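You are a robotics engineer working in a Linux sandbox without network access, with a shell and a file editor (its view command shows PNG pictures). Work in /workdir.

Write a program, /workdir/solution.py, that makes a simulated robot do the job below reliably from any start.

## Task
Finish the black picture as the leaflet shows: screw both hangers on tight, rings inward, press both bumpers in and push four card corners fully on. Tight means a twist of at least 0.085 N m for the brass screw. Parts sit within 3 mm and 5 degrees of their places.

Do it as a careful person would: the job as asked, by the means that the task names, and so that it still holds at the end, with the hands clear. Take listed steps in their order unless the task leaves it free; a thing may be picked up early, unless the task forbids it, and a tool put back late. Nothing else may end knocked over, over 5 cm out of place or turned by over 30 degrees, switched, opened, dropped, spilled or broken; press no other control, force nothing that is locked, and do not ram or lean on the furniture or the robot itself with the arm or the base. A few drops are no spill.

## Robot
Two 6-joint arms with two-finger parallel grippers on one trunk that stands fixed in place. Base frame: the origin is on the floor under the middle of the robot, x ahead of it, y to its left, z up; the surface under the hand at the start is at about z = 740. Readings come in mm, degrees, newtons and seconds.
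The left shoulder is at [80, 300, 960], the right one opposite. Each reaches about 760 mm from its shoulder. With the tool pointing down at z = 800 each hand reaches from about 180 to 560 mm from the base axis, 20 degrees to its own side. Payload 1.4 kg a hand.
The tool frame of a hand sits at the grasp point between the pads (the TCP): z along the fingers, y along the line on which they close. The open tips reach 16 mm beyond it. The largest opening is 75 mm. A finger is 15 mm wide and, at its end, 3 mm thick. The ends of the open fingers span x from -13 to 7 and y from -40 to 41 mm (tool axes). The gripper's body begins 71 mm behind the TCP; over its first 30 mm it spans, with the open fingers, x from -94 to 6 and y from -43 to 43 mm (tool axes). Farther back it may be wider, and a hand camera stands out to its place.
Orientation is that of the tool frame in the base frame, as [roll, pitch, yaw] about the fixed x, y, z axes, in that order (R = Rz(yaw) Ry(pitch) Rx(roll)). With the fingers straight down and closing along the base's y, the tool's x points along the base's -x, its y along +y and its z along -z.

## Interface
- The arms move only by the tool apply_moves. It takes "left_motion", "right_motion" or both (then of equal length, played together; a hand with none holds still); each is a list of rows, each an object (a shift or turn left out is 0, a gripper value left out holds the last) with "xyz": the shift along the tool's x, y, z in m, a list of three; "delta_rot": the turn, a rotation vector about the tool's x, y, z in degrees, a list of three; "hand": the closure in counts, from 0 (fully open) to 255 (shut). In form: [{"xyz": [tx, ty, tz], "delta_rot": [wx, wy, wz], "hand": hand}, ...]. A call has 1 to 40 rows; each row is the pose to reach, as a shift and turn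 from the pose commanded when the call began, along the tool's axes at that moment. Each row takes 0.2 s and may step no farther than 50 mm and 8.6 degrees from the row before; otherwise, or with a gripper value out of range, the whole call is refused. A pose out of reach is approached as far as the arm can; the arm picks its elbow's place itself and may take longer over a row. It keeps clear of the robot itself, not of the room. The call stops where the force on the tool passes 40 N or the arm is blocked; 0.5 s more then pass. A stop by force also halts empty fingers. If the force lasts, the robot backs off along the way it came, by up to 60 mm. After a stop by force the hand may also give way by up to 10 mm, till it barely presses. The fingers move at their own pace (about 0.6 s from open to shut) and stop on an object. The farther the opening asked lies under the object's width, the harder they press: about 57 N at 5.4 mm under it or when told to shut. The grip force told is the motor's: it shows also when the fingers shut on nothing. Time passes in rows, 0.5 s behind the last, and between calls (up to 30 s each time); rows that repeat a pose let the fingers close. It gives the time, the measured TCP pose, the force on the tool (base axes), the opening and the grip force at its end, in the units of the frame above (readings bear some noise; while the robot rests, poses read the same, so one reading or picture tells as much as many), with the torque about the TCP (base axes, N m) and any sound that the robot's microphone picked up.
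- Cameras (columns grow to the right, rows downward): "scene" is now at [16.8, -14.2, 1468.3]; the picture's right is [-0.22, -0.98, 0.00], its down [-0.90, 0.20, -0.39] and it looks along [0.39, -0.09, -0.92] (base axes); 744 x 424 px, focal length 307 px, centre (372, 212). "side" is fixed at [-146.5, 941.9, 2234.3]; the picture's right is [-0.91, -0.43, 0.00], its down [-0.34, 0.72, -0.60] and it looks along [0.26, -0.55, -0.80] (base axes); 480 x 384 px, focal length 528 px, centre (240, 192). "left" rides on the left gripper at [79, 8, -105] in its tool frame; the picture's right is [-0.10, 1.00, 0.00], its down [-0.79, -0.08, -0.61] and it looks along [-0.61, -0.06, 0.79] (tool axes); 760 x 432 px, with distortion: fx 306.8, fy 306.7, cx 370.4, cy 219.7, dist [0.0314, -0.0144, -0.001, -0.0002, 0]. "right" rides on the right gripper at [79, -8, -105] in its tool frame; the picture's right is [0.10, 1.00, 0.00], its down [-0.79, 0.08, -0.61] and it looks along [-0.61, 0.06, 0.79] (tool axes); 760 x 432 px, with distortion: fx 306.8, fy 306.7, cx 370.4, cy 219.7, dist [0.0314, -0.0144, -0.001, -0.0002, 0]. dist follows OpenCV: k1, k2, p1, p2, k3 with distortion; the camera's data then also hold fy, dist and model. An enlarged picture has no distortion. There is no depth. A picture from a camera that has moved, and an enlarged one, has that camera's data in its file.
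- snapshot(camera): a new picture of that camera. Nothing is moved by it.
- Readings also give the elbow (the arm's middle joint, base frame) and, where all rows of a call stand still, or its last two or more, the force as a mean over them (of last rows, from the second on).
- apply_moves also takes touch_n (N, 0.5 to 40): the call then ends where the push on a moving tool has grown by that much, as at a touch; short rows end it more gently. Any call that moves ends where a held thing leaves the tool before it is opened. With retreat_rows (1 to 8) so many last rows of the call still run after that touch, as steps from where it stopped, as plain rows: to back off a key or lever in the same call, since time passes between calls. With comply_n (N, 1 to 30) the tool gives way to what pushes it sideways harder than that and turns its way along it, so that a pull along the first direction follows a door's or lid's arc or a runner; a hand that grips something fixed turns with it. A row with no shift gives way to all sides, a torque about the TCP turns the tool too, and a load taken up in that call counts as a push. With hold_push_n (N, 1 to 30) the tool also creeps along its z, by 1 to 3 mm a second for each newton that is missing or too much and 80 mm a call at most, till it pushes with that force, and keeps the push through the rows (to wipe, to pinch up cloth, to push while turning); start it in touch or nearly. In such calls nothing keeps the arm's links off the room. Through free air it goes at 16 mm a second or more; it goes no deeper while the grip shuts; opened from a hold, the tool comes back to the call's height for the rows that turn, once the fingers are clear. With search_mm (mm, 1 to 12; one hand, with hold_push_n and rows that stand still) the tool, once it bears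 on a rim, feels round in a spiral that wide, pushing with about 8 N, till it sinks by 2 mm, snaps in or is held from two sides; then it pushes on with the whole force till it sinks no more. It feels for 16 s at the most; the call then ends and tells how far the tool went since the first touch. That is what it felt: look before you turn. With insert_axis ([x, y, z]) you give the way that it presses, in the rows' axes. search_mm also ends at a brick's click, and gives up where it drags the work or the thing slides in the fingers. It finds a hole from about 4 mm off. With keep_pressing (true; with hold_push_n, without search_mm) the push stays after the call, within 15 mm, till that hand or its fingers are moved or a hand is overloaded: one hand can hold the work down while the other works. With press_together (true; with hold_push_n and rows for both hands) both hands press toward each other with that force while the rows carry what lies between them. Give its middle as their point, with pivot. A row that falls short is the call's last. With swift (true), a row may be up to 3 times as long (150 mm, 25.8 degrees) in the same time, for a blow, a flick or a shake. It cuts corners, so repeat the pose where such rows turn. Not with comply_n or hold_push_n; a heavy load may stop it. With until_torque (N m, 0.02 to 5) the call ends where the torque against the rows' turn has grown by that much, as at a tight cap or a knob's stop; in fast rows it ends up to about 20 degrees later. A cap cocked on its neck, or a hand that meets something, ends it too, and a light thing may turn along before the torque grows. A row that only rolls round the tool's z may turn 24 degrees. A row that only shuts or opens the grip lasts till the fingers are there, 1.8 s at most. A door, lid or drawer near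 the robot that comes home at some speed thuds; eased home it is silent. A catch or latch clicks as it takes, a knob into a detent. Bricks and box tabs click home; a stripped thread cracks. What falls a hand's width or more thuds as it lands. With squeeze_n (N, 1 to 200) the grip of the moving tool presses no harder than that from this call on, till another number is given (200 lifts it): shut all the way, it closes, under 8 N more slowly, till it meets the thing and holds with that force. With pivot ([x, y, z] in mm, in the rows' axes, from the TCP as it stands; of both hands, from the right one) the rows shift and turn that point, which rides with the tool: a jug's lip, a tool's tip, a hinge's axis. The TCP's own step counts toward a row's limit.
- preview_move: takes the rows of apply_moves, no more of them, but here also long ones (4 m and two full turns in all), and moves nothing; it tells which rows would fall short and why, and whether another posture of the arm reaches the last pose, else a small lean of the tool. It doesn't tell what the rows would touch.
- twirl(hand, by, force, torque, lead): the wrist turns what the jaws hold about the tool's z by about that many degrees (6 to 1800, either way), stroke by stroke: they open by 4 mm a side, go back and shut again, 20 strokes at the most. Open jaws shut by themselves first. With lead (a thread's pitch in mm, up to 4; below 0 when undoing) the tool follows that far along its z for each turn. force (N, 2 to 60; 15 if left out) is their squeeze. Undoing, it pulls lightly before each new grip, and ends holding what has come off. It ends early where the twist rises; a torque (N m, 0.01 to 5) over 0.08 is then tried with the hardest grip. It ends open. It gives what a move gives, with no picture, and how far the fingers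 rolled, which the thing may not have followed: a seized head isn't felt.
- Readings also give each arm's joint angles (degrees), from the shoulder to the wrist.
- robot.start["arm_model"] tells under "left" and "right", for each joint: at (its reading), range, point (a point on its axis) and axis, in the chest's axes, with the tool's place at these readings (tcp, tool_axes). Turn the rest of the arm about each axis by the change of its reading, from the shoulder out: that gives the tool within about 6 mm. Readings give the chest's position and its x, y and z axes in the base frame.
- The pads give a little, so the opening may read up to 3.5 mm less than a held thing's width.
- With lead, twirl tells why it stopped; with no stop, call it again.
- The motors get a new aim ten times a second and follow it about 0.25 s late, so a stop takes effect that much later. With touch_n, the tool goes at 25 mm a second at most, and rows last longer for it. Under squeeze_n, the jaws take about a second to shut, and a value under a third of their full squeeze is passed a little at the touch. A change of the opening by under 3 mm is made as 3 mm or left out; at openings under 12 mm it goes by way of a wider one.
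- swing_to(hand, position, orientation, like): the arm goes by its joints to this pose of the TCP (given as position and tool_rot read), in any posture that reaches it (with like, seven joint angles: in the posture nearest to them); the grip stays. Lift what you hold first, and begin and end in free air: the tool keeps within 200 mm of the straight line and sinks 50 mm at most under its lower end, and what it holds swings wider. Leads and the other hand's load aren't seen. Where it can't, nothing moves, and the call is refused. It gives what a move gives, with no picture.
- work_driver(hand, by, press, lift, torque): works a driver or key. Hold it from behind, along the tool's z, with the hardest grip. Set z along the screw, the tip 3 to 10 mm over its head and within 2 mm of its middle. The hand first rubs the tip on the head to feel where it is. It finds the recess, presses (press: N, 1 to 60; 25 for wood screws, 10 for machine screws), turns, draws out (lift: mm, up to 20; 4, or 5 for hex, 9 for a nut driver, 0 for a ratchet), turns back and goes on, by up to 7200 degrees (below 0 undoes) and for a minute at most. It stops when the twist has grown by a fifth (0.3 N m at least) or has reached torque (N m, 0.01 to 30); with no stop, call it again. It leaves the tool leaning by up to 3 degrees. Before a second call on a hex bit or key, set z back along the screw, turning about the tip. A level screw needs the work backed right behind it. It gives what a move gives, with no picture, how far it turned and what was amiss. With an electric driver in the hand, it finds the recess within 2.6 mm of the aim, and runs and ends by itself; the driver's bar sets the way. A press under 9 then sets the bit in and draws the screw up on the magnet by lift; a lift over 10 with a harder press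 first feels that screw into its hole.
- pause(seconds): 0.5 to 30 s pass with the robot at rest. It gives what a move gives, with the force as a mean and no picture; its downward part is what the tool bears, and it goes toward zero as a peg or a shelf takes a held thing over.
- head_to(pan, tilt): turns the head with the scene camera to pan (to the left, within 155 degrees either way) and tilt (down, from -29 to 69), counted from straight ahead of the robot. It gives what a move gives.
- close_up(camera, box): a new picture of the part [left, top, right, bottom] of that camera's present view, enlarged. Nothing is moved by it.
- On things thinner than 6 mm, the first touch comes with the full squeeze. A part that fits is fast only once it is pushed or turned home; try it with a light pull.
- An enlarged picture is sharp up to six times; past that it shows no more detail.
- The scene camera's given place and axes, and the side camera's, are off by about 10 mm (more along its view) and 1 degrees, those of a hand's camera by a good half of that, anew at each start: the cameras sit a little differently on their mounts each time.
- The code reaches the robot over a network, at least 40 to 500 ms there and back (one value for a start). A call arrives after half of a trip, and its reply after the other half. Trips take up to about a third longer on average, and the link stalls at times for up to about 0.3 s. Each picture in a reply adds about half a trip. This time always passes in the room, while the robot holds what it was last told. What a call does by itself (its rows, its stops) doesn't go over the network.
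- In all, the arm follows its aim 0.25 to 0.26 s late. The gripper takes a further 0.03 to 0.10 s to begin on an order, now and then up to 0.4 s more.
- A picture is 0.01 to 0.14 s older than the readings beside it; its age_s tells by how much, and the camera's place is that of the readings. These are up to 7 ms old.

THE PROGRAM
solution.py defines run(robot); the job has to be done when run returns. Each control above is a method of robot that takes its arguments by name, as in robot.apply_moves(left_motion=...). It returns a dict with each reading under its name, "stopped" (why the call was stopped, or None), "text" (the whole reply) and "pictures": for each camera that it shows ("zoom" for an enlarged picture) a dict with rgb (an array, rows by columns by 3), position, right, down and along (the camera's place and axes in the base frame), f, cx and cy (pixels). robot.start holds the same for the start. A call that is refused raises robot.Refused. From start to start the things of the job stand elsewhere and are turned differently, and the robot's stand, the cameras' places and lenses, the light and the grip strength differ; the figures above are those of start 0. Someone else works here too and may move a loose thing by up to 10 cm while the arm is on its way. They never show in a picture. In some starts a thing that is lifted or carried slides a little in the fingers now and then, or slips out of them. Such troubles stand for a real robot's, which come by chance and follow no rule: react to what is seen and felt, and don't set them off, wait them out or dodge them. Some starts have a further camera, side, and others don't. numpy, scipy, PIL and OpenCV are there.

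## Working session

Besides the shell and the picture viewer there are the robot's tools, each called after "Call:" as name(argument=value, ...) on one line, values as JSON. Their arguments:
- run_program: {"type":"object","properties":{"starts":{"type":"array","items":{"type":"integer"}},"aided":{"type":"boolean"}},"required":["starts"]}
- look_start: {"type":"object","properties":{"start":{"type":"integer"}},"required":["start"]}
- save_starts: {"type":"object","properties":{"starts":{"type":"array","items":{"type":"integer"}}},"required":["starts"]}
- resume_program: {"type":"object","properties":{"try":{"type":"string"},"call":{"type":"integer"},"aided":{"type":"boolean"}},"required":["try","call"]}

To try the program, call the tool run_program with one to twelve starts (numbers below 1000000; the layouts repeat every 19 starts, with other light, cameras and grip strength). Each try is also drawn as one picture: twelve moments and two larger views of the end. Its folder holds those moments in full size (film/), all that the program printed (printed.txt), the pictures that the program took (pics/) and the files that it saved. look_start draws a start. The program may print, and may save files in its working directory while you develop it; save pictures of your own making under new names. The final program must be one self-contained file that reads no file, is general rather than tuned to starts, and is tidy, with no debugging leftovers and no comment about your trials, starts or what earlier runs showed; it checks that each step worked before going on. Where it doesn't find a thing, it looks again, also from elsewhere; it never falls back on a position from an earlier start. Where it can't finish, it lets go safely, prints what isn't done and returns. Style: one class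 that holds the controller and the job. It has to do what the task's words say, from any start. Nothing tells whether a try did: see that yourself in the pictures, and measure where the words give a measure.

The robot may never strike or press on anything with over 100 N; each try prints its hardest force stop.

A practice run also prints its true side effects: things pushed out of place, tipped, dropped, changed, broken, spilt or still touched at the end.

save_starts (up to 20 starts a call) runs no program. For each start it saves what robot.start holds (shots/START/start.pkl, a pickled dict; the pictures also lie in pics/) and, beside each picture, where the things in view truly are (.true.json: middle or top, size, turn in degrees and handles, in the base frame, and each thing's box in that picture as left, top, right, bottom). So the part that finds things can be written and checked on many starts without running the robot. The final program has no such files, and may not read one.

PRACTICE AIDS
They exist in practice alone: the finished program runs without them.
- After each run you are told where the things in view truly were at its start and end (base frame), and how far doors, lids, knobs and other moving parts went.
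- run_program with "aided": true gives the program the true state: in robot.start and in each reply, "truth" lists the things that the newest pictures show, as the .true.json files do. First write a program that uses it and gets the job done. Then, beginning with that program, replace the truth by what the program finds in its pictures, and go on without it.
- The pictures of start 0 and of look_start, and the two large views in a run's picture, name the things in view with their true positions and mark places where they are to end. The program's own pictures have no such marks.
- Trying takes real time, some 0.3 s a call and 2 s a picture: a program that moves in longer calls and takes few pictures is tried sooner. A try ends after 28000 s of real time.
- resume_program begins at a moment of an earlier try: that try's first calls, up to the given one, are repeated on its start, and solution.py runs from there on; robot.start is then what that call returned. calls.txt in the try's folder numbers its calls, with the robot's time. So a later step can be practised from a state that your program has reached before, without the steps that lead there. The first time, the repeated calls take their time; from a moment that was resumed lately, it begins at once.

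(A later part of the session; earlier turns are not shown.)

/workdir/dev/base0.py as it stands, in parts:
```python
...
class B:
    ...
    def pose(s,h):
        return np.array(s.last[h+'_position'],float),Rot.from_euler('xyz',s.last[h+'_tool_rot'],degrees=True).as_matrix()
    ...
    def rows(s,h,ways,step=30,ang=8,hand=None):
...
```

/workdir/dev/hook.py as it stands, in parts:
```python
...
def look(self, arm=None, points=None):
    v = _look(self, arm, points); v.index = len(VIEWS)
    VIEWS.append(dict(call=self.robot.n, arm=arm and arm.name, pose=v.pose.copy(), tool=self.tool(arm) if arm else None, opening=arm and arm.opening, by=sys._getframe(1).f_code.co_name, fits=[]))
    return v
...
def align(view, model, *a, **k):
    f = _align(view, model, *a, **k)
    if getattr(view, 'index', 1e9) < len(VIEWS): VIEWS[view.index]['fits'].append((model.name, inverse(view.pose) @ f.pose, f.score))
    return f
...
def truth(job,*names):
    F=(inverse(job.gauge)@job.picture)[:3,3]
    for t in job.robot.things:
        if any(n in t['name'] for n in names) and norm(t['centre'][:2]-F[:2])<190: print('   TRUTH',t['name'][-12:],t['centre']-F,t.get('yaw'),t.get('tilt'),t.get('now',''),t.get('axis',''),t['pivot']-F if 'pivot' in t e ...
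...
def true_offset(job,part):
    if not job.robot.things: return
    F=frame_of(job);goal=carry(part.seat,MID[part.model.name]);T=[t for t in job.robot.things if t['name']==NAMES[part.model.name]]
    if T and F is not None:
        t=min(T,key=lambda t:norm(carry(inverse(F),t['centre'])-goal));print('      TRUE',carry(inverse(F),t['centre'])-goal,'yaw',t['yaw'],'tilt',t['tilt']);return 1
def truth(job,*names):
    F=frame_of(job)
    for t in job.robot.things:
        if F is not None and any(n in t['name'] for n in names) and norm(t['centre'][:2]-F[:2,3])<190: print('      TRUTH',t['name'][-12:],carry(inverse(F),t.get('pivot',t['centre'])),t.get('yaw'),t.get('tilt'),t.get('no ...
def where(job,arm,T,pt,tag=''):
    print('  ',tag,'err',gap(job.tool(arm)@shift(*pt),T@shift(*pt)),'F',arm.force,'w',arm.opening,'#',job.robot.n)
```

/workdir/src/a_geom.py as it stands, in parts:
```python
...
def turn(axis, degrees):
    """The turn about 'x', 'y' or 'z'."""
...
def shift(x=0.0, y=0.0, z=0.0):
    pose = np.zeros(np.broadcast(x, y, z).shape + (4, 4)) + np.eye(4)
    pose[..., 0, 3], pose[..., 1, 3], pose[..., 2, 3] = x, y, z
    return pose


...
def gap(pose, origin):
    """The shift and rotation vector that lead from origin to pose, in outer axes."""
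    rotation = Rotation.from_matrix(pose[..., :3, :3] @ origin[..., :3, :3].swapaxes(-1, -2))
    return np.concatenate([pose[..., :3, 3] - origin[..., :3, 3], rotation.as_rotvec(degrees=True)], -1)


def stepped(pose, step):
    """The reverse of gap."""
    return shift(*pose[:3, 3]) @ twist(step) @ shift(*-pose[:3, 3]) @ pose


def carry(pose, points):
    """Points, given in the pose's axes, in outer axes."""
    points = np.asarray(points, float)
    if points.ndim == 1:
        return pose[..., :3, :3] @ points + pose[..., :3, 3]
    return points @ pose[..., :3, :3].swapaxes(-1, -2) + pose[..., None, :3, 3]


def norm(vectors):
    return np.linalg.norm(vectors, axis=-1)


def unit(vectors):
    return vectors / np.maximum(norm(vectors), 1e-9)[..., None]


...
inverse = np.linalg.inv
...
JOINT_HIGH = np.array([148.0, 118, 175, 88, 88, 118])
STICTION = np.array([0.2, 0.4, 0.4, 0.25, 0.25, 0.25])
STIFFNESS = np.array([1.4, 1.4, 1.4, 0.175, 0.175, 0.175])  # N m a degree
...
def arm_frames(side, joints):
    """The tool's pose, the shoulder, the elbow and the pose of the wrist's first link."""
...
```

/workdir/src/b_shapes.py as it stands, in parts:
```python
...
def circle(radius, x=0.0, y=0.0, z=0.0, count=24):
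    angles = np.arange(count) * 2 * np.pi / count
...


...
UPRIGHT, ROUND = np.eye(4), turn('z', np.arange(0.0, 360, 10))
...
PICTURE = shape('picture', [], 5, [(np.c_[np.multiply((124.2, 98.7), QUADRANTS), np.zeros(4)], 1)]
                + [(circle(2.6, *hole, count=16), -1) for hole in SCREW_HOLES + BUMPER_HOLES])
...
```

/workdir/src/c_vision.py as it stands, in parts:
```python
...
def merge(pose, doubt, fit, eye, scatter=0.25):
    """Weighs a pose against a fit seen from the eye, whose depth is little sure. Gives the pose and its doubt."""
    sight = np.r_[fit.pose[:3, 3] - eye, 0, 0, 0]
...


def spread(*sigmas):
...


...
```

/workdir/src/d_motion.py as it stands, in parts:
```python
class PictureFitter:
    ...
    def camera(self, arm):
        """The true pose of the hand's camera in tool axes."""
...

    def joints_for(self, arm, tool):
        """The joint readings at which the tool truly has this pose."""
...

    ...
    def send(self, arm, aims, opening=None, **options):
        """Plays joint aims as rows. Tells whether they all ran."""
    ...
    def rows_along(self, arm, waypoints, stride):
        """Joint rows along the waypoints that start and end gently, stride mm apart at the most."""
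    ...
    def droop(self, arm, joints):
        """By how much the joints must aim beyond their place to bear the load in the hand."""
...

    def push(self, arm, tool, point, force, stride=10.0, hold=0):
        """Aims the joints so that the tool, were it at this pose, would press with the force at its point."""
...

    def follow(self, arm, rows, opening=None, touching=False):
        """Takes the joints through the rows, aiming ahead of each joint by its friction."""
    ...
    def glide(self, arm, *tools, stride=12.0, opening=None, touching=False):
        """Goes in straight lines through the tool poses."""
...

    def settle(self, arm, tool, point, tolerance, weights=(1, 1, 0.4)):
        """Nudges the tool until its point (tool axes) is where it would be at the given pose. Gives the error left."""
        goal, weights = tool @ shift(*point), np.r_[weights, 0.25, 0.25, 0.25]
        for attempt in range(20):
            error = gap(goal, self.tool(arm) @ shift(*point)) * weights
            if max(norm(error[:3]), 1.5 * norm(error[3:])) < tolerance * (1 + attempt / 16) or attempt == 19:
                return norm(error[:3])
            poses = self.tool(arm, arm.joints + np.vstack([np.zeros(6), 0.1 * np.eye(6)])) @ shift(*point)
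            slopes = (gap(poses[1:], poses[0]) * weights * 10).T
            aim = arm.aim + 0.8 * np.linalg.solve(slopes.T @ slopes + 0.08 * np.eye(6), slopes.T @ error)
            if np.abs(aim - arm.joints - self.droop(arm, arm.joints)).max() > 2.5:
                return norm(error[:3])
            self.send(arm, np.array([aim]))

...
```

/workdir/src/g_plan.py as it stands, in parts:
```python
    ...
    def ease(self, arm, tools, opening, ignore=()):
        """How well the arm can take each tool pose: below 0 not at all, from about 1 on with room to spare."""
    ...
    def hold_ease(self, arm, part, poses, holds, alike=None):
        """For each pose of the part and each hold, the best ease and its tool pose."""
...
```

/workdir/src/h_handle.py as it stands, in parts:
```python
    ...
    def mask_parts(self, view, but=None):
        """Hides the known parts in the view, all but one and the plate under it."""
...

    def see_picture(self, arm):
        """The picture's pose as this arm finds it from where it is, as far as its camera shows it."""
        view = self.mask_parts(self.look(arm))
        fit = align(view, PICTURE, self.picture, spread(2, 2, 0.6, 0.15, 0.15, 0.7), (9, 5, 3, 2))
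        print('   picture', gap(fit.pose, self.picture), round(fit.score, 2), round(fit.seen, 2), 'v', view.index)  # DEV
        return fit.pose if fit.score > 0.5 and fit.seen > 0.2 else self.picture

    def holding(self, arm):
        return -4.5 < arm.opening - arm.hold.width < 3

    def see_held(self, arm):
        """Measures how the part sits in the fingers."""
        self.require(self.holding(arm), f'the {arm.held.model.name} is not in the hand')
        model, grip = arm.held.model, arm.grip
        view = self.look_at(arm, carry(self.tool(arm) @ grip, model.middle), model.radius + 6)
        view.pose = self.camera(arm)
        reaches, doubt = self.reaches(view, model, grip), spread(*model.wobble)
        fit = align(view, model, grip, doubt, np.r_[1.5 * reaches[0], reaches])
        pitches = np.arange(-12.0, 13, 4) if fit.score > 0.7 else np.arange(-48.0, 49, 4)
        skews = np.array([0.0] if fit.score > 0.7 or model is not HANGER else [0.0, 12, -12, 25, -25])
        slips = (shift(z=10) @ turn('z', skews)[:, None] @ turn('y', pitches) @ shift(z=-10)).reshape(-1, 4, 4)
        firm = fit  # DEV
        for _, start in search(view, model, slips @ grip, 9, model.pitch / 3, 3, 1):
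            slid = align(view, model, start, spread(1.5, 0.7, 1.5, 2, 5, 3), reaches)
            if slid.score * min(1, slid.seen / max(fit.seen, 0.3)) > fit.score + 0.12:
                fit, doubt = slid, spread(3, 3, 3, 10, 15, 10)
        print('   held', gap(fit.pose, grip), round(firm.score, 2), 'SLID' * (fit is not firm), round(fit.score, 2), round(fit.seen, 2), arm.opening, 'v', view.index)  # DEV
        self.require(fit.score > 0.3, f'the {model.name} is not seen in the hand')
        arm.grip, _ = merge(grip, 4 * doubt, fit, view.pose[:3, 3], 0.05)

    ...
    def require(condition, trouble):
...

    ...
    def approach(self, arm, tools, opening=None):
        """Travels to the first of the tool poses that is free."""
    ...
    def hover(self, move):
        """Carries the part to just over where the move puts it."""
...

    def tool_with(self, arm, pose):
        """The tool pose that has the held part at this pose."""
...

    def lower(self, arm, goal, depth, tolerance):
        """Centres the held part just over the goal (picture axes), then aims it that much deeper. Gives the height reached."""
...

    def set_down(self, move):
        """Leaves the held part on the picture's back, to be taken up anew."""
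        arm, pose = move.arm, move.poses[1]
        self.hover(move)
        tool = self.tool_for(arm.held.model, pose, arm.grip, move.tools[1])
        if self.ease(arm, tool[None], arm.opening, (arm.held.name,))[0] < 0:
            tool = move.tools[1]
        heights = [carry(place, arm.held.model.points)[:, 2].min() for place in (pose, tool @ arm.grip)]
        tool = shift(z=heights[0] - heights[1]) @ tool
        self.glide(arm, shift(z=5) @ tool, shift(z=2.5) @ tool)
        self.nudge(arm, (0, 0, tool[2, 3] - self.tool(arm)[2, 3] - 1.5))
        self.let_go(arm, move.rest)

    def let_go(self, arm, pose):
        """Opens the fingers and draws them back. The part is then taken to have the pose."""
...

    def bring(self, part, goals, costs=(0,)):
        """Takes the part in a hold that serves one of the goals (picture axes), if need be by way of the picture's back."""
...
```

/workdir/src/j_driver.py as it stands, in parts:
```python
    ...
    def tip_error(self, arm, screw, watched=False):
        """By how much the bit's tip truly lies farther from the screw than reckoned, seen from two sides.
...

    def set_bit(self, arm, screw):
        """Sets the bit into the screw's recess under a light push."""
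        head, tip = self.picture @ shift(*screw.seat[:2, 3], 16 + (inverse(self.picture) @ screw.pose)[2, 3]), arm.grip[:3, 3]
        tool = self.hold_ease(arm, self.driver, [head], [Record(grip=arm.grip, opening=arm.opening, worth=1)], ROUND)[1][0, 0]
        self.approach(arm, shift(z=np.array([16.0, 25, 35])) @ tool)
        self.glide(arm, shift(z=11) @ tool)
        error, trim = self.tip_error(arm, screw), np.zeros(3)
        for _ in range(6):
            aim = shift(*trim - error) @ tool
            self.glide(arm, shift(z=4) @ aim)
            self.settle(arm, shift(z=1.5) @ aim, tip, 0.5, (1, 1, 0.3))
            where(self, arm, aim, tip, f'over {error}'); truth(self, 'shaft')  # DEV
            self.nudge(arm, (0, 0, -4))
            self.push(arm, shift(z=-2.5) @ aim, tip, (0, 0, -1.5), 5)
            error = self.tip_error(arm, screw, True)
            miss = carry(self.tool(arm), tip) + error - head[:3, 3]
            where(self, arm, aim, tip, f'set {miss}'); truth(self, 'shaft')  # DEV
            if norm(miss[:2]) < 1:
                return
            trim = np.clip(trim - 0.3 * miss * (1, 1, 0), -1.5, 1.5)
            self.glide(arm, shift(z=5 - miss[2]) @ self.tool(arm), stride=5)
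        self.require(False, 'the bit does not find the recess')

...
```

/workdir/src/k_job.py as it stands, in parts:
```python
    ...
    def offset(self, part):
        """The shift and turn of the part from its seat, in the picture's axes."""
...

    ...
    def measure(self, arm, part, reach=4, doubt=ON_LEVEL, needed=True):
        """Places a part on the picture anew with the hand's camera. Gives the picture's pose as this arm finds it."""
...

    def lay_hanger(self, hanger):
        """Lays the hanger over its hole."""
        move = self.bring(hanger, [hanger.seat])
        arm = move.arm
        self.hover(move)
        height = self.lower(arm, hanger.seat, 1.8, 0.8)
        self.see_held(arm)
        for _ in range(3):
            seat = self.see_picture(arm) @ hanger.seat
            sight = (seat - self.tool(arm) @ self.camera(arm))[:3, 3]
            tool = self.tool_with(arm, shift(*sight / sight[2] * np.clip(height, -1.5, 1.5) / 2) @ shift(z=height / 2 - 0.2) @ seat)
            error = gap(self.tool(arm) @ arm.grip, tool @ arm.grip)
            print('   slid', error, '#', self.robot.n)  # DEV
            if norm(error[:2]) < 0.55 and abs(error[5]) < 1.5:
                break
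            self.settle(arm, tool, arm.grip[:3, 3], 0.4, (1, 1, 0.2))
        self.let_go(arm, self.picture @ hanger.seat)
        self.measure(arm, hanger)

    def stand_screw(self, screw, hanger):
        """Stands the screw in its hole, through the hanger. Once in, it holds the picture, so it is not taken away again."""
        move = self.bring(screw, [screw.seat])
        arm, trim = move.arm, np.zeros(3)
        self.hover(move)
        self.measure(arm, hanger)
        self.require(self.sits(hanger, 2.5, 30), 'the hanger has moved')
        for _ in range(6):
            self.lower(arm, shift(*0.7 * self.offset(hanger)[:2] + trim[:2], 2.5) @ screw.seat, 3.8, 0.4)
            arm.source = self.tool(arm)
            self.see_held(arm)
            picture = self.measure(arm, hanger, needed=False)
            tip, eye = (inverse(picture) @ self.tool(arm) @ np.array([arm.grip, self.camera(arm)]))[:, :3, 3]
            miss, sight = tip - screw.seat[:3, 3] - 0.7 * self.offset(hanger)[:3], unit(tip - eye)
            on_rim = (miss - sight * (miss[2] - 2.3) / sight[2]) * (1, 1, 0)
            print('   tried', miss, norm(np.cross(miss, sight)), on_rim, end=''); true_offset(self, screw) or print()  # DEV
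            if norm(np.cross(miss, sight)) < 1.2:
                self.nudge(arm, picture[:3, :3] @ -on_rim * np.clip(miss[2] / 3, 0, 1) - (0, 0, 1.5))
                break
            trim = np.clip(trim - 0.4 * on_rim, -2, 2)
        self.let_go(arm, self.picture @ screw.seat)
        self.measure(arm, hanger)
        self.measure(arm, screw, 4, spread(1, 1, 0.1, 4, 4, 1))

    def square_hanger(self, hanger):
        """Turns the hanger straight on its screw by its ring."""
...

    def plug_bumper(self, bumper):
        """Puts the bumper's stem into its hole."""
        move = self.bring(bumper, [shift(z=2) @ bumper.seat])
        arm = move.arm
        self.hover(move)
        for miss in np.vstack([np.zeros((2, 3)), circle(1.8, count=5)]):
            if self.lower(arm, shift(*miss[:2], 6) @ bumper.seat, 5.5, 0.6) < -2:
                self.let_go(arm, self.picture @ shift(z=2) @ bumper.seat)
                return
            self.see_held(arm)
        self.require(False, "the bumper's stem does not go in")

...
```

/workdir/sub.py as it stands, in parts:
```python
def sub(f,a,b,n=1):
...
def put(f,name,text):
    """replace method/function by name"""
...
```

```bash
cd /workdir && sed -n '/^def merge/,/^def [a-z_]*(/p' src/c_vision.py | head -24; grep -n "touching" src/*.py | cut -c1-150; cat src/e_look.py | sed -n 1,40p; sed -n '/def place_picture/,/def survey/p' src/f_survey.py
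```

```text
def merge(pose, doubt, fit, eye, scatter=0.25):
    """Weighs a pose against a fit seen from the eye, whose depth is little sure. Gives the pose and its doubt."""
    sight = np.r_[fit.pose[:3, 3] - eye, 0, 0, 0]
    noise = fit.doubt + spread(*[scatter] * 3, 0.5, 0.5, 0.5) + np.outer(sight, sight) * 0.012**2
    gain = doubt @ inverse(doubt + noise)
    return stepped(pose, gain @ gap(fit.pose, pose)), doubt - gain @ doubt


def spread(*sigmas):
src/d_motion.py:226:    def follow(self, arm, rows, opening=None, touching=False):
src/d_motion.py:239:        if not touching and np.abs(lag).max() < 3:
src/d_motion.py:249:    def glide(self, arm, *tools, stride=12.0, opening=None, touching=False):
src/d_motion.py:254:        return self.follow(arm, self.rows_along(arm, path, stride), opening, touching)
src/j_driver.py:51:            self.glide(arm, shift(z=52) @ over, stride=6, touching=True)
src/j_driver.py:58:        self.glide(arm, shift(z=25) @ over, shift(z=-1) @ over, stride=10, touching=True)
src/k_job.py:113:        self.glide(arm, *way[1:], stride=4, touching=True)
src/k_job.py:213:        self.glide(arm, stage(picture, 0.3 * tilt, -2, tilt), stride=3, touching=True)
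src/k_job.py:214:        self.glide(arm, stage(picture, 6, -2, tilt / 2), stage(picture, 11, -1.2, tilt / 5), stride=2, touching=True)
src/k_job.py:216:        self.glide(arm, stage(picture, depth, 0, 0), stride=3, touching=True)
src/k_job.py:244:        self.glide(arm, *way[2:], stride=3, touching=True)
src/l_whole.py:29:                self.glide(arm, shift(z=1) @ arm.source, stride=6, touching=True)
    # ------------------------------------------------------------ cameras

    def look(self, arm=None, points=None):
        """A view from the hand's camera or, with no arm, the scene camera; enlarged round the points."""
        name = arm.name if arm else 'scene'
        pose = self.tool(arm) @ self.camera(arm) if arm else self.scene_pose
        if points is None:
            picture = self.lenses[name] = self.robot.snapshot(camera=name)['pictures'][name]
        else:
            whole = view_of(self.lenses[name], pose)
            pixels, size = project(whole, points), np.array(whole.image.shape[1::-1])
            pixels = np.clip(pixels, 0, size)
            half = size / 2 * np.clip((np.ptp(pixels, axis=0) / size).max(), 1 / 6, 0.95)
            centre = np.clip((pixels.min(0) + pixels.max(0)) / 2, half, size - half)
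            box = np.rint(np.r_[centre - half, centre + half]).astype(int).tolist()
            picture = self.robot.close_up(camera=name, box=box)['pictures']['zoom']
        view = view_of(picture, self.given_pose(picture) if pose is None else pose)
        if arm:
            fingers = [(FINGER + (0, arm.opening / 2, 0)) * (1, sign, 1) for sign in (1, -1)]
            hide(view, [carry(self.tool(arm), piece) for piece in fingers + [PALM]], 2 if arm.finger_sighting else 12)
        return view

    def look_at(self, arm, point, reach):
        return self.look(arm, point + reach * np.vstack([np.eye(3), -np.eye(3), 0.58 * brick(*[(-1, 1)] * 3)]))

    def viewpoints(self, arm, point, distances, rise, ignore=()):
        """Free joint postures at which the hand's camera sees the point, rise degrees above its axis."""
        bearing, slope, roll, distance = (grid.ravel() for grid in np.meshgrid(
            np.arange(-180.0, 180, 20), np.arange(0.0, 66, 13), (-25.0, 0, 25), distances))
        cameras = (shift(*point) @ turn('z', bearing) @ turn('x', 180 - slope) @ turn('z', roll)
                   @ shift(z=-distance) @ turn('x', -rise))
        joints = self.joints_for(arm, cameras @ inverse(self.camera(arm)))
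        good = np.flatnonzero(self.limit_margin(joints) > 5)
        good = good[self.clearance(arm, joints[good]) > (12 if arm.calibrated else 45)]
        good = good[self.in_sight(cameras[good, :3, 3], point, ignore)]
        return joints[good], cameras[good]

    @staticmethod
    def effort(arm, joints):
        return norm(joints - arm.joints)
    def place_picture(self, pose):
        """Notes where the picture is; what is on it has gone with it."""
        pose = shift(*pose[:2, 3], PICTURE_Z) @ turn('z', heading(pose))
        for part in self.parts:
            if part.pose is not None and self.box_distance(self.boxes['picture'], part.pose[:3, 3]) < 20:
                part.pose = pose @ inverse(self.picture) @ part.pose
        self.picture = pose
        self.set_box('picture', pose, (*-PICTURE_HALF, -PICTURE_THICKNESS), (*PICTURE_HALF, 0))
        self.set_box('cradle', pose, CRADLE.points.min(0), CRADLE.points.max(0))
        self.set_box('cradle across', pose, (-22, -114, -84), (22, 114, -10))

    def track_picture(self, reach):
        """Finds the picture again, within reach of where it was. Tells whether it is seen to lie level."""
        view = self.mask_room(self.look(None, carry(self.picture, (1.1 + reach / 100) * PICTURE.points)))
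        starts = [self.picture]
        if reach > 10:
            starts += [pose for _, pose in search(view, PICTURE, self.picture @ turn('z', np.arange(-40.0, 41, 2)), reach, 2.0)]
        else:
            self.mask_parts(view)
        fit = max((align(view, PICTURE, start, spread(4, 4, 0.02, 0.02, 0.02, 2), (10, 6, 3, 2)) for start in starts),
                  key=lambda fit: fit.score)
        tilt = norm(gap(align(view, PICTURE, fit.pose, spread(2, 2, 3, 2, 2, 1), (12, 8, 5, 3, 2)).pose, fit.pose)[3:5])
        print('   track', gap(fit.pose, self.picture), round(fit.score, 2) * (tilt < 0.5), round(fit.seen, 2), 'tilt', round(tilt, 2), 'v', view.index)  # DEV
        level = fit.score > 0.5 and tilt < 1
        if level and fit.seen > 0.25:
            self.place_picture(fit.pose)
        return level

    @staticmethod
    def match(view, model, poses, reach, grain):
        """The best fit of a large upright thing near the poses."""
        fits = [align(view, model, pose, spread(8, 8, 2, 0.3, 0.3, 4), (4, 3, 2))
                for _, pose in search(view, model, poses, reach, grain, 3)]
        return max(fits, key=lambda fit: fit.score)

    def find_furniture(self, view):
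        """Finds the two boards, the driver in its block and the leaflet."""
        plan, places = plan_view(view, BOARD_Z, self.picture[:2, 3] - (330, 620), self.picture[:2, 3] + (330, 620), 4)
        red, yellow = tints(blur(plan, 0.8))
        across = carry(inverse(self.picture), places)[..., 1]
        wood = (red > 0.09) & (red < 0.55) & (yellow > 0.4) & (np.abs(across) > 150)
        grey = (yellow < np.median(yellow) - 0.1) & (red > np.median(red)) & (np.abs(across) > 150)
        grey &= np.abs(carry(inverse(self.picture), places)[..., 0]) < 170
        self.boards = []
        for model, mask in ((PARTS_BOARD, wood), (CORNER_BOARD, grey)):
            length, width, _ = model.points.max(0)
            _, pose = match_pattern(mask.astype(np.float32), places, [(-length, length, width, 1)],
                                    heading(self.picture) + np.arange(-30, 31, 3))
            fit = self.match(view, model, pose @ turn('z', np.arange(-6.0, 7, 2)), 40, 2.5)
            if fit.score < 0.35:
                return False
            near = self.look(None, carry(fit.pose, model.points))
            hide(near, [self.box_corners(SHELF)])
            fit = align(near, model, fit.pose, spread(3, 3, 0.5, 0.2, 0.2, 1), (6, 4, 2))
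            print('   board', round(fit.score, 2), round(fit.seen, 2), fit.pose[2, 3].round(1))  # DEV
            self.boards.append(fit.pose)
            self.set_box(model.name, fit.pose, model.points.min(0), model.points.max(0))
        self.set_box('rack', self.boards[0], (-21, -94, 0), (9, 79, 6))
        self.set_box('fence', self.picture, (-600, -900, -200), (800, -590, 800))
        fit = self.match(view, LEAFLET, self.picture @ shift(240, 0, TABLE_Z - PICTURE_Z)
                         @ turn('z', np.arange(-24.0, 25, 2)), 130, 4.0)
        self.set_box('leaflet', fit.pose @ LEAFLET_LEAN, (-4, -220, 0), (60, 220, 308))
        self.leaflet = fit
        return self.find_driver(view)

    def find_driver(self, view):
        red, yellow = tints(blur(view.image, 0.8))
        for patch in patches((red > 0.55) & (yellow > 0.7), 3, 100):
            middle = on_level(view, patch.mean(0), BOARD_Z + 175)[0]
            if norm(middle[:2] - self.boards[0][:2, 3]) < 220:
                break
        else:
            return False
        pose = shift(*middle[:2], self.boards[0][2, 3] + 6) @ turn('z', heading(self.boards[0]))
        near = self.look(None, carry(pose, brick((-50, 50), (-70, 70), (0, 225))))
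        self.driver = self.match(near, DRIVER, pose @ turn('z', np.arange(-40.0, 41, 5)), 40, 1.2)
        self.driver.name, self.driver.model = 'driver', DRIVER
        pose = shift(*self.driver.pose[:2, 3], self.boards[0][2, 3]) @ turn('z', heading(self.boards[0]))
        self.block = self.match(near, BLOCK, pose @ turn('z', np.arange(-15.0, 16, 3)), 25, 1.2)
        self.set_box('block', self.block.pose, BLOCK.points.min(0), BLOCK.points.max(0))
        self.set_box('driver', self.driver.pose, *DRIVER.room)
        return self.driver.score > 0.3
```

```bash
cd /workdir && cat > /tmp/e.py <<'E'
exec(open('/workdir/sub.py').read())
sub('a','STICTION = np.array([0.2, 0.4, 0.4, 0.25, 0.25, 0.25])','STICTION = np.array([0.14, 0.4, 0.4, 0.25, 0.18, 0.17])')
sub('c','def merge(pose, doubt, fit, eye, scatter=0.25):','def merge(pose, doubt, fit, eye, scatter=0.25, depth_scatter=0.012):')
sub('c','np.outer(sight, sight) * 0.012**2','np.outer(sight, sight) * depth_scatter**2')
sub('h','merge(grip, 4 * doubt, fit, view.pose[:3, 3], 0.05)','merge(grip, 4 * doubt, fit, view.pose[:3, 3], 0.05, 0.04)')
put('d','follow','''    def follow(self, arm, rows, opening=None, learn=1.0):
        """Takes the joints through the rows, aiming ahead of each joint by its friction.

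        Learn is the share of the lag at the end that later aims make up for: none where the way may end in a touch.
        """
        slacks, slack, before = [], arm.slack, arm.joints
        for row in rows:
            slack, before = np.where(np.abs(row - before) > 0.015, np.sign(row - before), slack), row
            slacks.append(slack)
        aims = rows + np.array(slacks) * arm.stiction + self.droop(arm, rows)
        lead_in = self.rows_along(arm, [arm.aim, aims[0]], 40)[:-1]
        reversed_by, arm.pressing = slack - arm.slack, np.zeros(6)
        if not self.send(arm, np.vstack([lead_in, aims, aims[-1], aims[-1]]), opening):
            return False
        arm.slack = slack
        lag = rows[-1] - arm.joints
        if np.abs(lag).max() < 3:
            arm.stiction = np.clip(arm.stiction + 0.03 * learn * np.clip(lag, -0.4, 0.4) * reversed_by, 0.08, 0.8)
            arm.aim = arm.aim + learn * (arm.joints + slack * arm.stiction + self.droop(arm, arm.joints) - arm.aim)
        return True
''')
sub('d','opening=None, touching=False):\n        """Goes in straight','opening=None, learn=1.0):\n        """Goes in straight')
sub('d','''        return self.follow(arm, self.rows_along(arm, path, stride), opening, touching)
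''','''        return self.follow(arm, self.rows_along(arm, path, stride), opening, learn)

    def swoop(self, arm, tool, point, height, learn):
        """Comes down to that height over the tool pose, turning a little about the point so that no joint sticks."""
        end = shift(z=height) @ tool
        out = unit(arm_frames(arm.side, arm.joints)[3][:3, 3] * (1, 1, 0) - (80, 300 * arm.side, 0))
        twists = [np.r_[0, 0, 12, 2 * out + pitch * np.cross((0, 0, 1), out) + (0, 0, 2)] for pitch in (1, -1)]
        starts = np.array([stepped(tool @ shift(*point), step) for step in twists]) @ shift(*-point)
        turns = np.abs(self.joints_for(arm, starts) - self.joints_for(arm, tool))[:, 1:4].min(1)
        return self.glide(arm, starts[np.nan_to_num(turns).argmax()], end, stride=2.2, learn=learn)
''')
sub('d','            self.send(arm, np.array([aim]))','            self.send(arm, np.array([aim, aim]))')
import re,glob
for f in glob.glob('/workdir/src/*.py'):
    s=open(f).read();open(f,'w').write(s.replace('touching=True','learn=0'))
put('h','see_picture','''    def see_picture(self, arm):
        """The picture's pose as this arm finds it from where it is, as far as its camera shows it."""
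        view = self.mask_parts(self.look(arm))
        starts = shift(*np.vstack([np.zeros(3), circle(3.5, count=4) @ turn('z', 45)[:3, :3]]).T) @ self.picture
        fit = max((align(view, PICTURE, start, spread(2, 2, 0.6, 0.15, 0.15, 0.7), (7, 5, 3, 2)) for start in starts),
                  key=lambda fit: fit.score - 0.015 * norm((fit.pose - self.picture)[:3, 3]))
        print('   picture', gap(fit.pose, self.picture), round(fit.score, 2), round(fit.seen, 2), 'v', view.index)  # DEV
        return fit.pose if fit.score > 0.5 and fit.seen > 0.17 else self.picture
''')
put('h','lower','''    def lower(self, arm, goal, depth, rehearsals=(1, 1 / 2, 1 / 3)):
        """Rehearses the way to just over the goal (picture axes), then aims the held part that much under it.

        Gives where the part and the camera have got to, in the picture's axes.
        """
        point = arm.grip[:3, 3]
        for height, learn in [(3.2, learn) for learn in rehearsals] + [(-depth, 0)]:
            tool = self.tool_with(arm, self.see_picture(arm) @ goal)
            self.require(self.swoop(arm, tool, point, height, learn), 'something is in the way')
            print('   swoop', gap(self.tool(arm) @ arm.grip, tool @ arm.grip)[:3], '#', self.robot.n)  # DEV
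        self.see_held(arm)
        return (inverse(self.see_picture(arm)) @ self.tool(arm) @ np.array([arm.grip, self.camera(arm)]))[:, :3, 3]
''')
put('k','lay_hanger','''    def lay_hanger(self, hanger):
        """Lays the hanger over its hole."""
        move = self.bring(hanger, [hanger.seat])
        arm = move.arm
        self.hover(move)
        self.gauge(arm, hanger.seat, (1, 1 / 2))
        for _ in range(3):
            tool = self.tool_with(arm, shift(z=-0.2) @ self.see_picture(arm) @ hanger.seat)
            error = gap(self.tool(arm) @ arm.grip, tool @ arm.grip)
            print('   slid', error, '#', self.robot.n)  # DEV
            if norm(error[:2]) < 0.55 and abs(error[5]) < 1.5 or norm(error[3:5]) > 8:
                break
            self.settle(arm, tool, arm.grip[:3, 3], 0.4, (1, 1, 0.2))
        self.let_go(arm, self.picture @ hanger.seat)
        self.measure(arm, hanger)
''')
put('k','stand_screw','''    def stand_screw(self, screw, hanger):
        """Stands the screw in its hole, through the hanger: it is in when its tip gets under the picture's back."""
        move = self.bring(screw, [screw.seat])
        arm, trim = move.arm, np.zeros(2)
        self.hover(move)
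        self.measure(arm, hanger)
        besides = shift(np.array([-13.0, 13]), 0, 1) @ screw.seat
        ways = shift(*(self.picture @ (besides - screw.seat))[:, :3, 3].T) @ move.tools[1]
        self.gauge(arm, besides[self.ease(arm, ways, arm.opening, (screw.name,)).argmax()], (1,))
        for rehearsals in [(1, 1 / 2, 1 / 3), (), (1 / 2,)] * 3:
            astray = self.offset(hanger)[:2]
            self.require(norm(astray) < 3.5, 'the hanger has moved')
            aim = astray * max(0.4, 1 - 1 / (norm(astray) + 0.01))
            miss = self.lower(arm, shift(*aim + trim, 2.4) @ screw.seat, 4.5, rehearsals)[0] - screw.seat[:3, 3]
            print('   tried', miss, 'aim', aim, 'trim', trim, end=''); true_offset(self, screw) or print()  # DEV
            if miss[2] < 0.55 - 0.2 * max(0, norm(miss[:2]) - 0.8):
                self.let_go(arm, self.picture @ screw.seat)
                self.measure(arm, hanger)
                self.measure(arm, screw, 4, spread(1, 1, 0.1, 4, 4, 1))
                return
            trim = np.clip(trim - 0.35 * (miss[:2] - aim), -1.5, 1.5)
            self.glide(arm, shift(z=7) @ self.tool(arm), stride=2.2, learn=0)
            self.measure(arm, hanger, needed=False)
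        self.require(False, 'the screw does not find its hole')
''')
sub('h','''    def set_down(self, move):''','''    def gauge(self, arm, goal, rehearsals):
        """Sets the held part on the picture's back, which tells how far along its line of sight it is held."""
        place, eye = self.lower(arm, goal, 2.2, rehearsals)
        print('   gauge', place - goal[:3, 3])  # DEV
        step = self.picture[:3, :3] @ (eye - place) * np.clip(place[2], -2, 2) / (place - eye)[2]
        arm.grip = inverse(self.tool(arm)) @ shift(*step) @ self.tool(arm) @ arm.grip

    def set_down(self, move):''')
put('k','plug_bumper','''    def plug_bumper(self, bumper):
        """Puts the bumper's stem into its hole."""
        move = self.bring(bumper, [shift(z=2) @ bumper.seat])
        arm = move.arm
        self.hover(move)
        for miss in np.vstack([np.zeros((2, 3)), circle(1.8, count=5)]):
            if self.lower(arm, shift(*miss[:2], 6) @ bumper.seat, 5.5, (1, 1 / 2))[0][2] < -2:
                self.let_go(arm, self.picture @ shift(z=2) @ bumper.seat)
                return
        self.require(False, "the bumper's stem does not go in")
''')
put('j','set_bit','''    def set_bit(self, arm, screw):
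        """Sets the bit into the screw's recess under a light push."""
        screw.pose = self.picture @ shift(*screw.seat[:2, 3], (inverse(self.picture) @ screw.pose)[2, 3])
        head, tip = screw.pose @ shift(z=16), arm.grip[:3, 3]
        tool = self.hold_ease(arm, self.driver, [head], [Record(grip=arm.grip, opening=arm.opening, worth=1)], ROUND)[1][0, 0]
        self.approach(arm, shift(z=np.array([20.0, 28, 38])) @ tool)
        self.glide(arm, shift(z=14) @ tool)
        error, trim = self.tip_error(arm, screw), np.zeros(3)
        for rehearsals in [(1, 1 / 2), (1 / 2,), (1 / 2,)] * 2:
            for learn in rehearsals:
                self.swoop(arm, shift(*trim - error) @ tool, tip, 4, learn)
            error = self.tip_error(arm, screw, True)
            aim = shift(*trim - error) @ tool
            where(self, arm, aim, tip, f'over {error}'); truth(self, 'shaft')  # DEV
            self.swoop(arm, aim, tip, -5.5, 0)
            miss = carry(self.tool(arm), tip) + self.tip_error(arm, screw, True) - head[:3, 3]
            where(self, arm, aim, tip, f'set {miss}'); truth(self, 'shaft')  # DEV
            if norm(miss[:2]) < np.interp(miss[2], (-2, 0, 1.5), (1.5, 1, 0)):
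                return
            trim = np.clip(trim - 0.3 * miss * (1, 1, 0), -1.5, 1.5)
        self.require(False, 'the bit does not find the recess')
''')
E
python3 /tmp/e.py; grep -n "def arm_frames" -A16 src/a_geom.py; grep -n "def shift" -A8 src/a_geom.py; grep -n "nudge" src/*.py | cut -c1-100; ./lg 035_start8 241 262 all | grep -v TRUTH | cut -c1-120
```

```text
110:def arm_frames(side, joints):
111-    """The tool's pose, the shoulder, the elbow and the pose of the wrist's first link."""
112-    swing, lift, bend, pitch, lean, roll = np.moveaxis(joints, -1, 0)
113-    upper = shift(SHOULDER[0], side * SHOULDER[1], SHOULDER[2]) @ turn('z', swing) @ shift(SHOULDER_OUT)
114-    elbow = upper @ turn('y', lift) @ shift(z=UPPER_ARM)
115-    wrist = elbow @ turn('y', bend - FOREARM_BEND) @ shift(z=FOREARM) @ turn('y', pitch + FOREARM_BEND - 180)
116-    tool = wrist @ shift(z=-WRIST) @ turn('x', lean) @ turn('z', roll) @ DOWN @ shift(*WRIST_TO_TCP)
117-    return tool, upper[..., :3, 3], elbow[..., :3, 3], wrist
118-
119-
120-def arm_joints(side, tool):
121-    """The joint angles for a tool pose; out of reach, they break the limits."""
122-    hub = carry(tool, -WRIST_TO_TCP) - np.multiply(SHOULDER, (1, side, 1))
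123-    swing = np.degrees(np.arctan2(hub[..., 1], hub[..., 0]))
124-    local = turn('z', -swing) @ tool @ DOWN
125-    total = np.arctan2(local[..., 0, 2], local[..., 2, 2])
126-    lean = -np.arcsin(np.clip(local[..., 1, 2], -1, 1))
31:def shift(x=0.0, y=0.0, z=0.0):
32-    pose = np.zeros(np.broadcast(x, y, z).shape + (4, 4)) + np.eye(4)
33-    pose[..., 0, 3], pose[..., 1, 3], pose[..., 2, 3] = x, y, z
34-    return pose
35-
36-
37-def pose_of(position, axes):
38-    pose = shift(*position)
39-    pose[:3, :3] = Rotation.from_matrix(axes).as_matrix()
src/d_motion.py:282:    def nudge(self, arm, step, stride=2.5):
src/h_handle.py:180:        self.nudge(arm, (0, 0, tool[2, 3] - self.tool(arm)[2, 3] - 1.5))
src/k_job.py:117:            self.nudge(arm, -hanger.pose[:3, 1] * np.clip(0.25 * self.offset(hanger
241:STEP tighten left screw # 373 480.3
driver [-0.1 -0.4 3.8 -0.5 0 -0.7] 0.85 v 158 -45.0
driver [-0.8 0.6 1.8 -0.2 -0.1 0.4] 0.89 v 159 -45.0
tip [-0.9 3.2] sight [0.6 -0.1 -0.8] [0.8 0.7] v 160
tip [-1.8 7.8] sight [-0.3 -0.8 -0.4] [0.6 0.6] v 161
over [2.1 0.6 -7.9] err [0.2 0.2 1.1 0.1 0.1 -0.1] F [2.6 1.6 -2.5] w 41.8 # 398
tip [1.3 5.2] sight [0.6 -0.1 -0.8] [0.7 0.5] v 162
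tip [-0.2 3.1] sight [-0.3 -0.8 -0.4] [0.5 0.2] v 163
tip [1.6 1.6] sight [-0.3 -0.8 -0.4] [0.6 0.2] v 164
tip [0.3 7.1] sight [-0.3 -0.8 -0.4] [0.4 0.3] v 165
tip [0.4 8.3] sight [-0.3 -0.8 -0.4] [0.4 0.4] v 166
set [-1.9 1.1 -4.4] err [1 2.8 -3.3 0.2 -0.1 0.1] F [1.1 0.6 -2.1] w 41.8 # 408
over [-0.8 -1.1 -9] err [0 -0.1 1.3 -0.4 0.3 -0.1] F [-2.6 -0.3 -4.1] w 41.8 # 413
tip [4.1 1.2] sight [0.6 -0.1 -0.8] [0.7 0.6] v 167
tip [-3.4 3.4] sight [-0.3 -0.8 -0.4] [0.6 0.6] v 168
set [1.8 -3.3 0] err [-1.5 0.4 -3.8 -0.2 0.2 0] F [1.7 1.1 -0.3] w 41.8 # 417
over [1.9 -4.5 -5.2] err [0.4 0.2 2.5 0.1 -0.1 -0.2] F [-2.8 -2.5 -3.8] w 41.8 # 422
```

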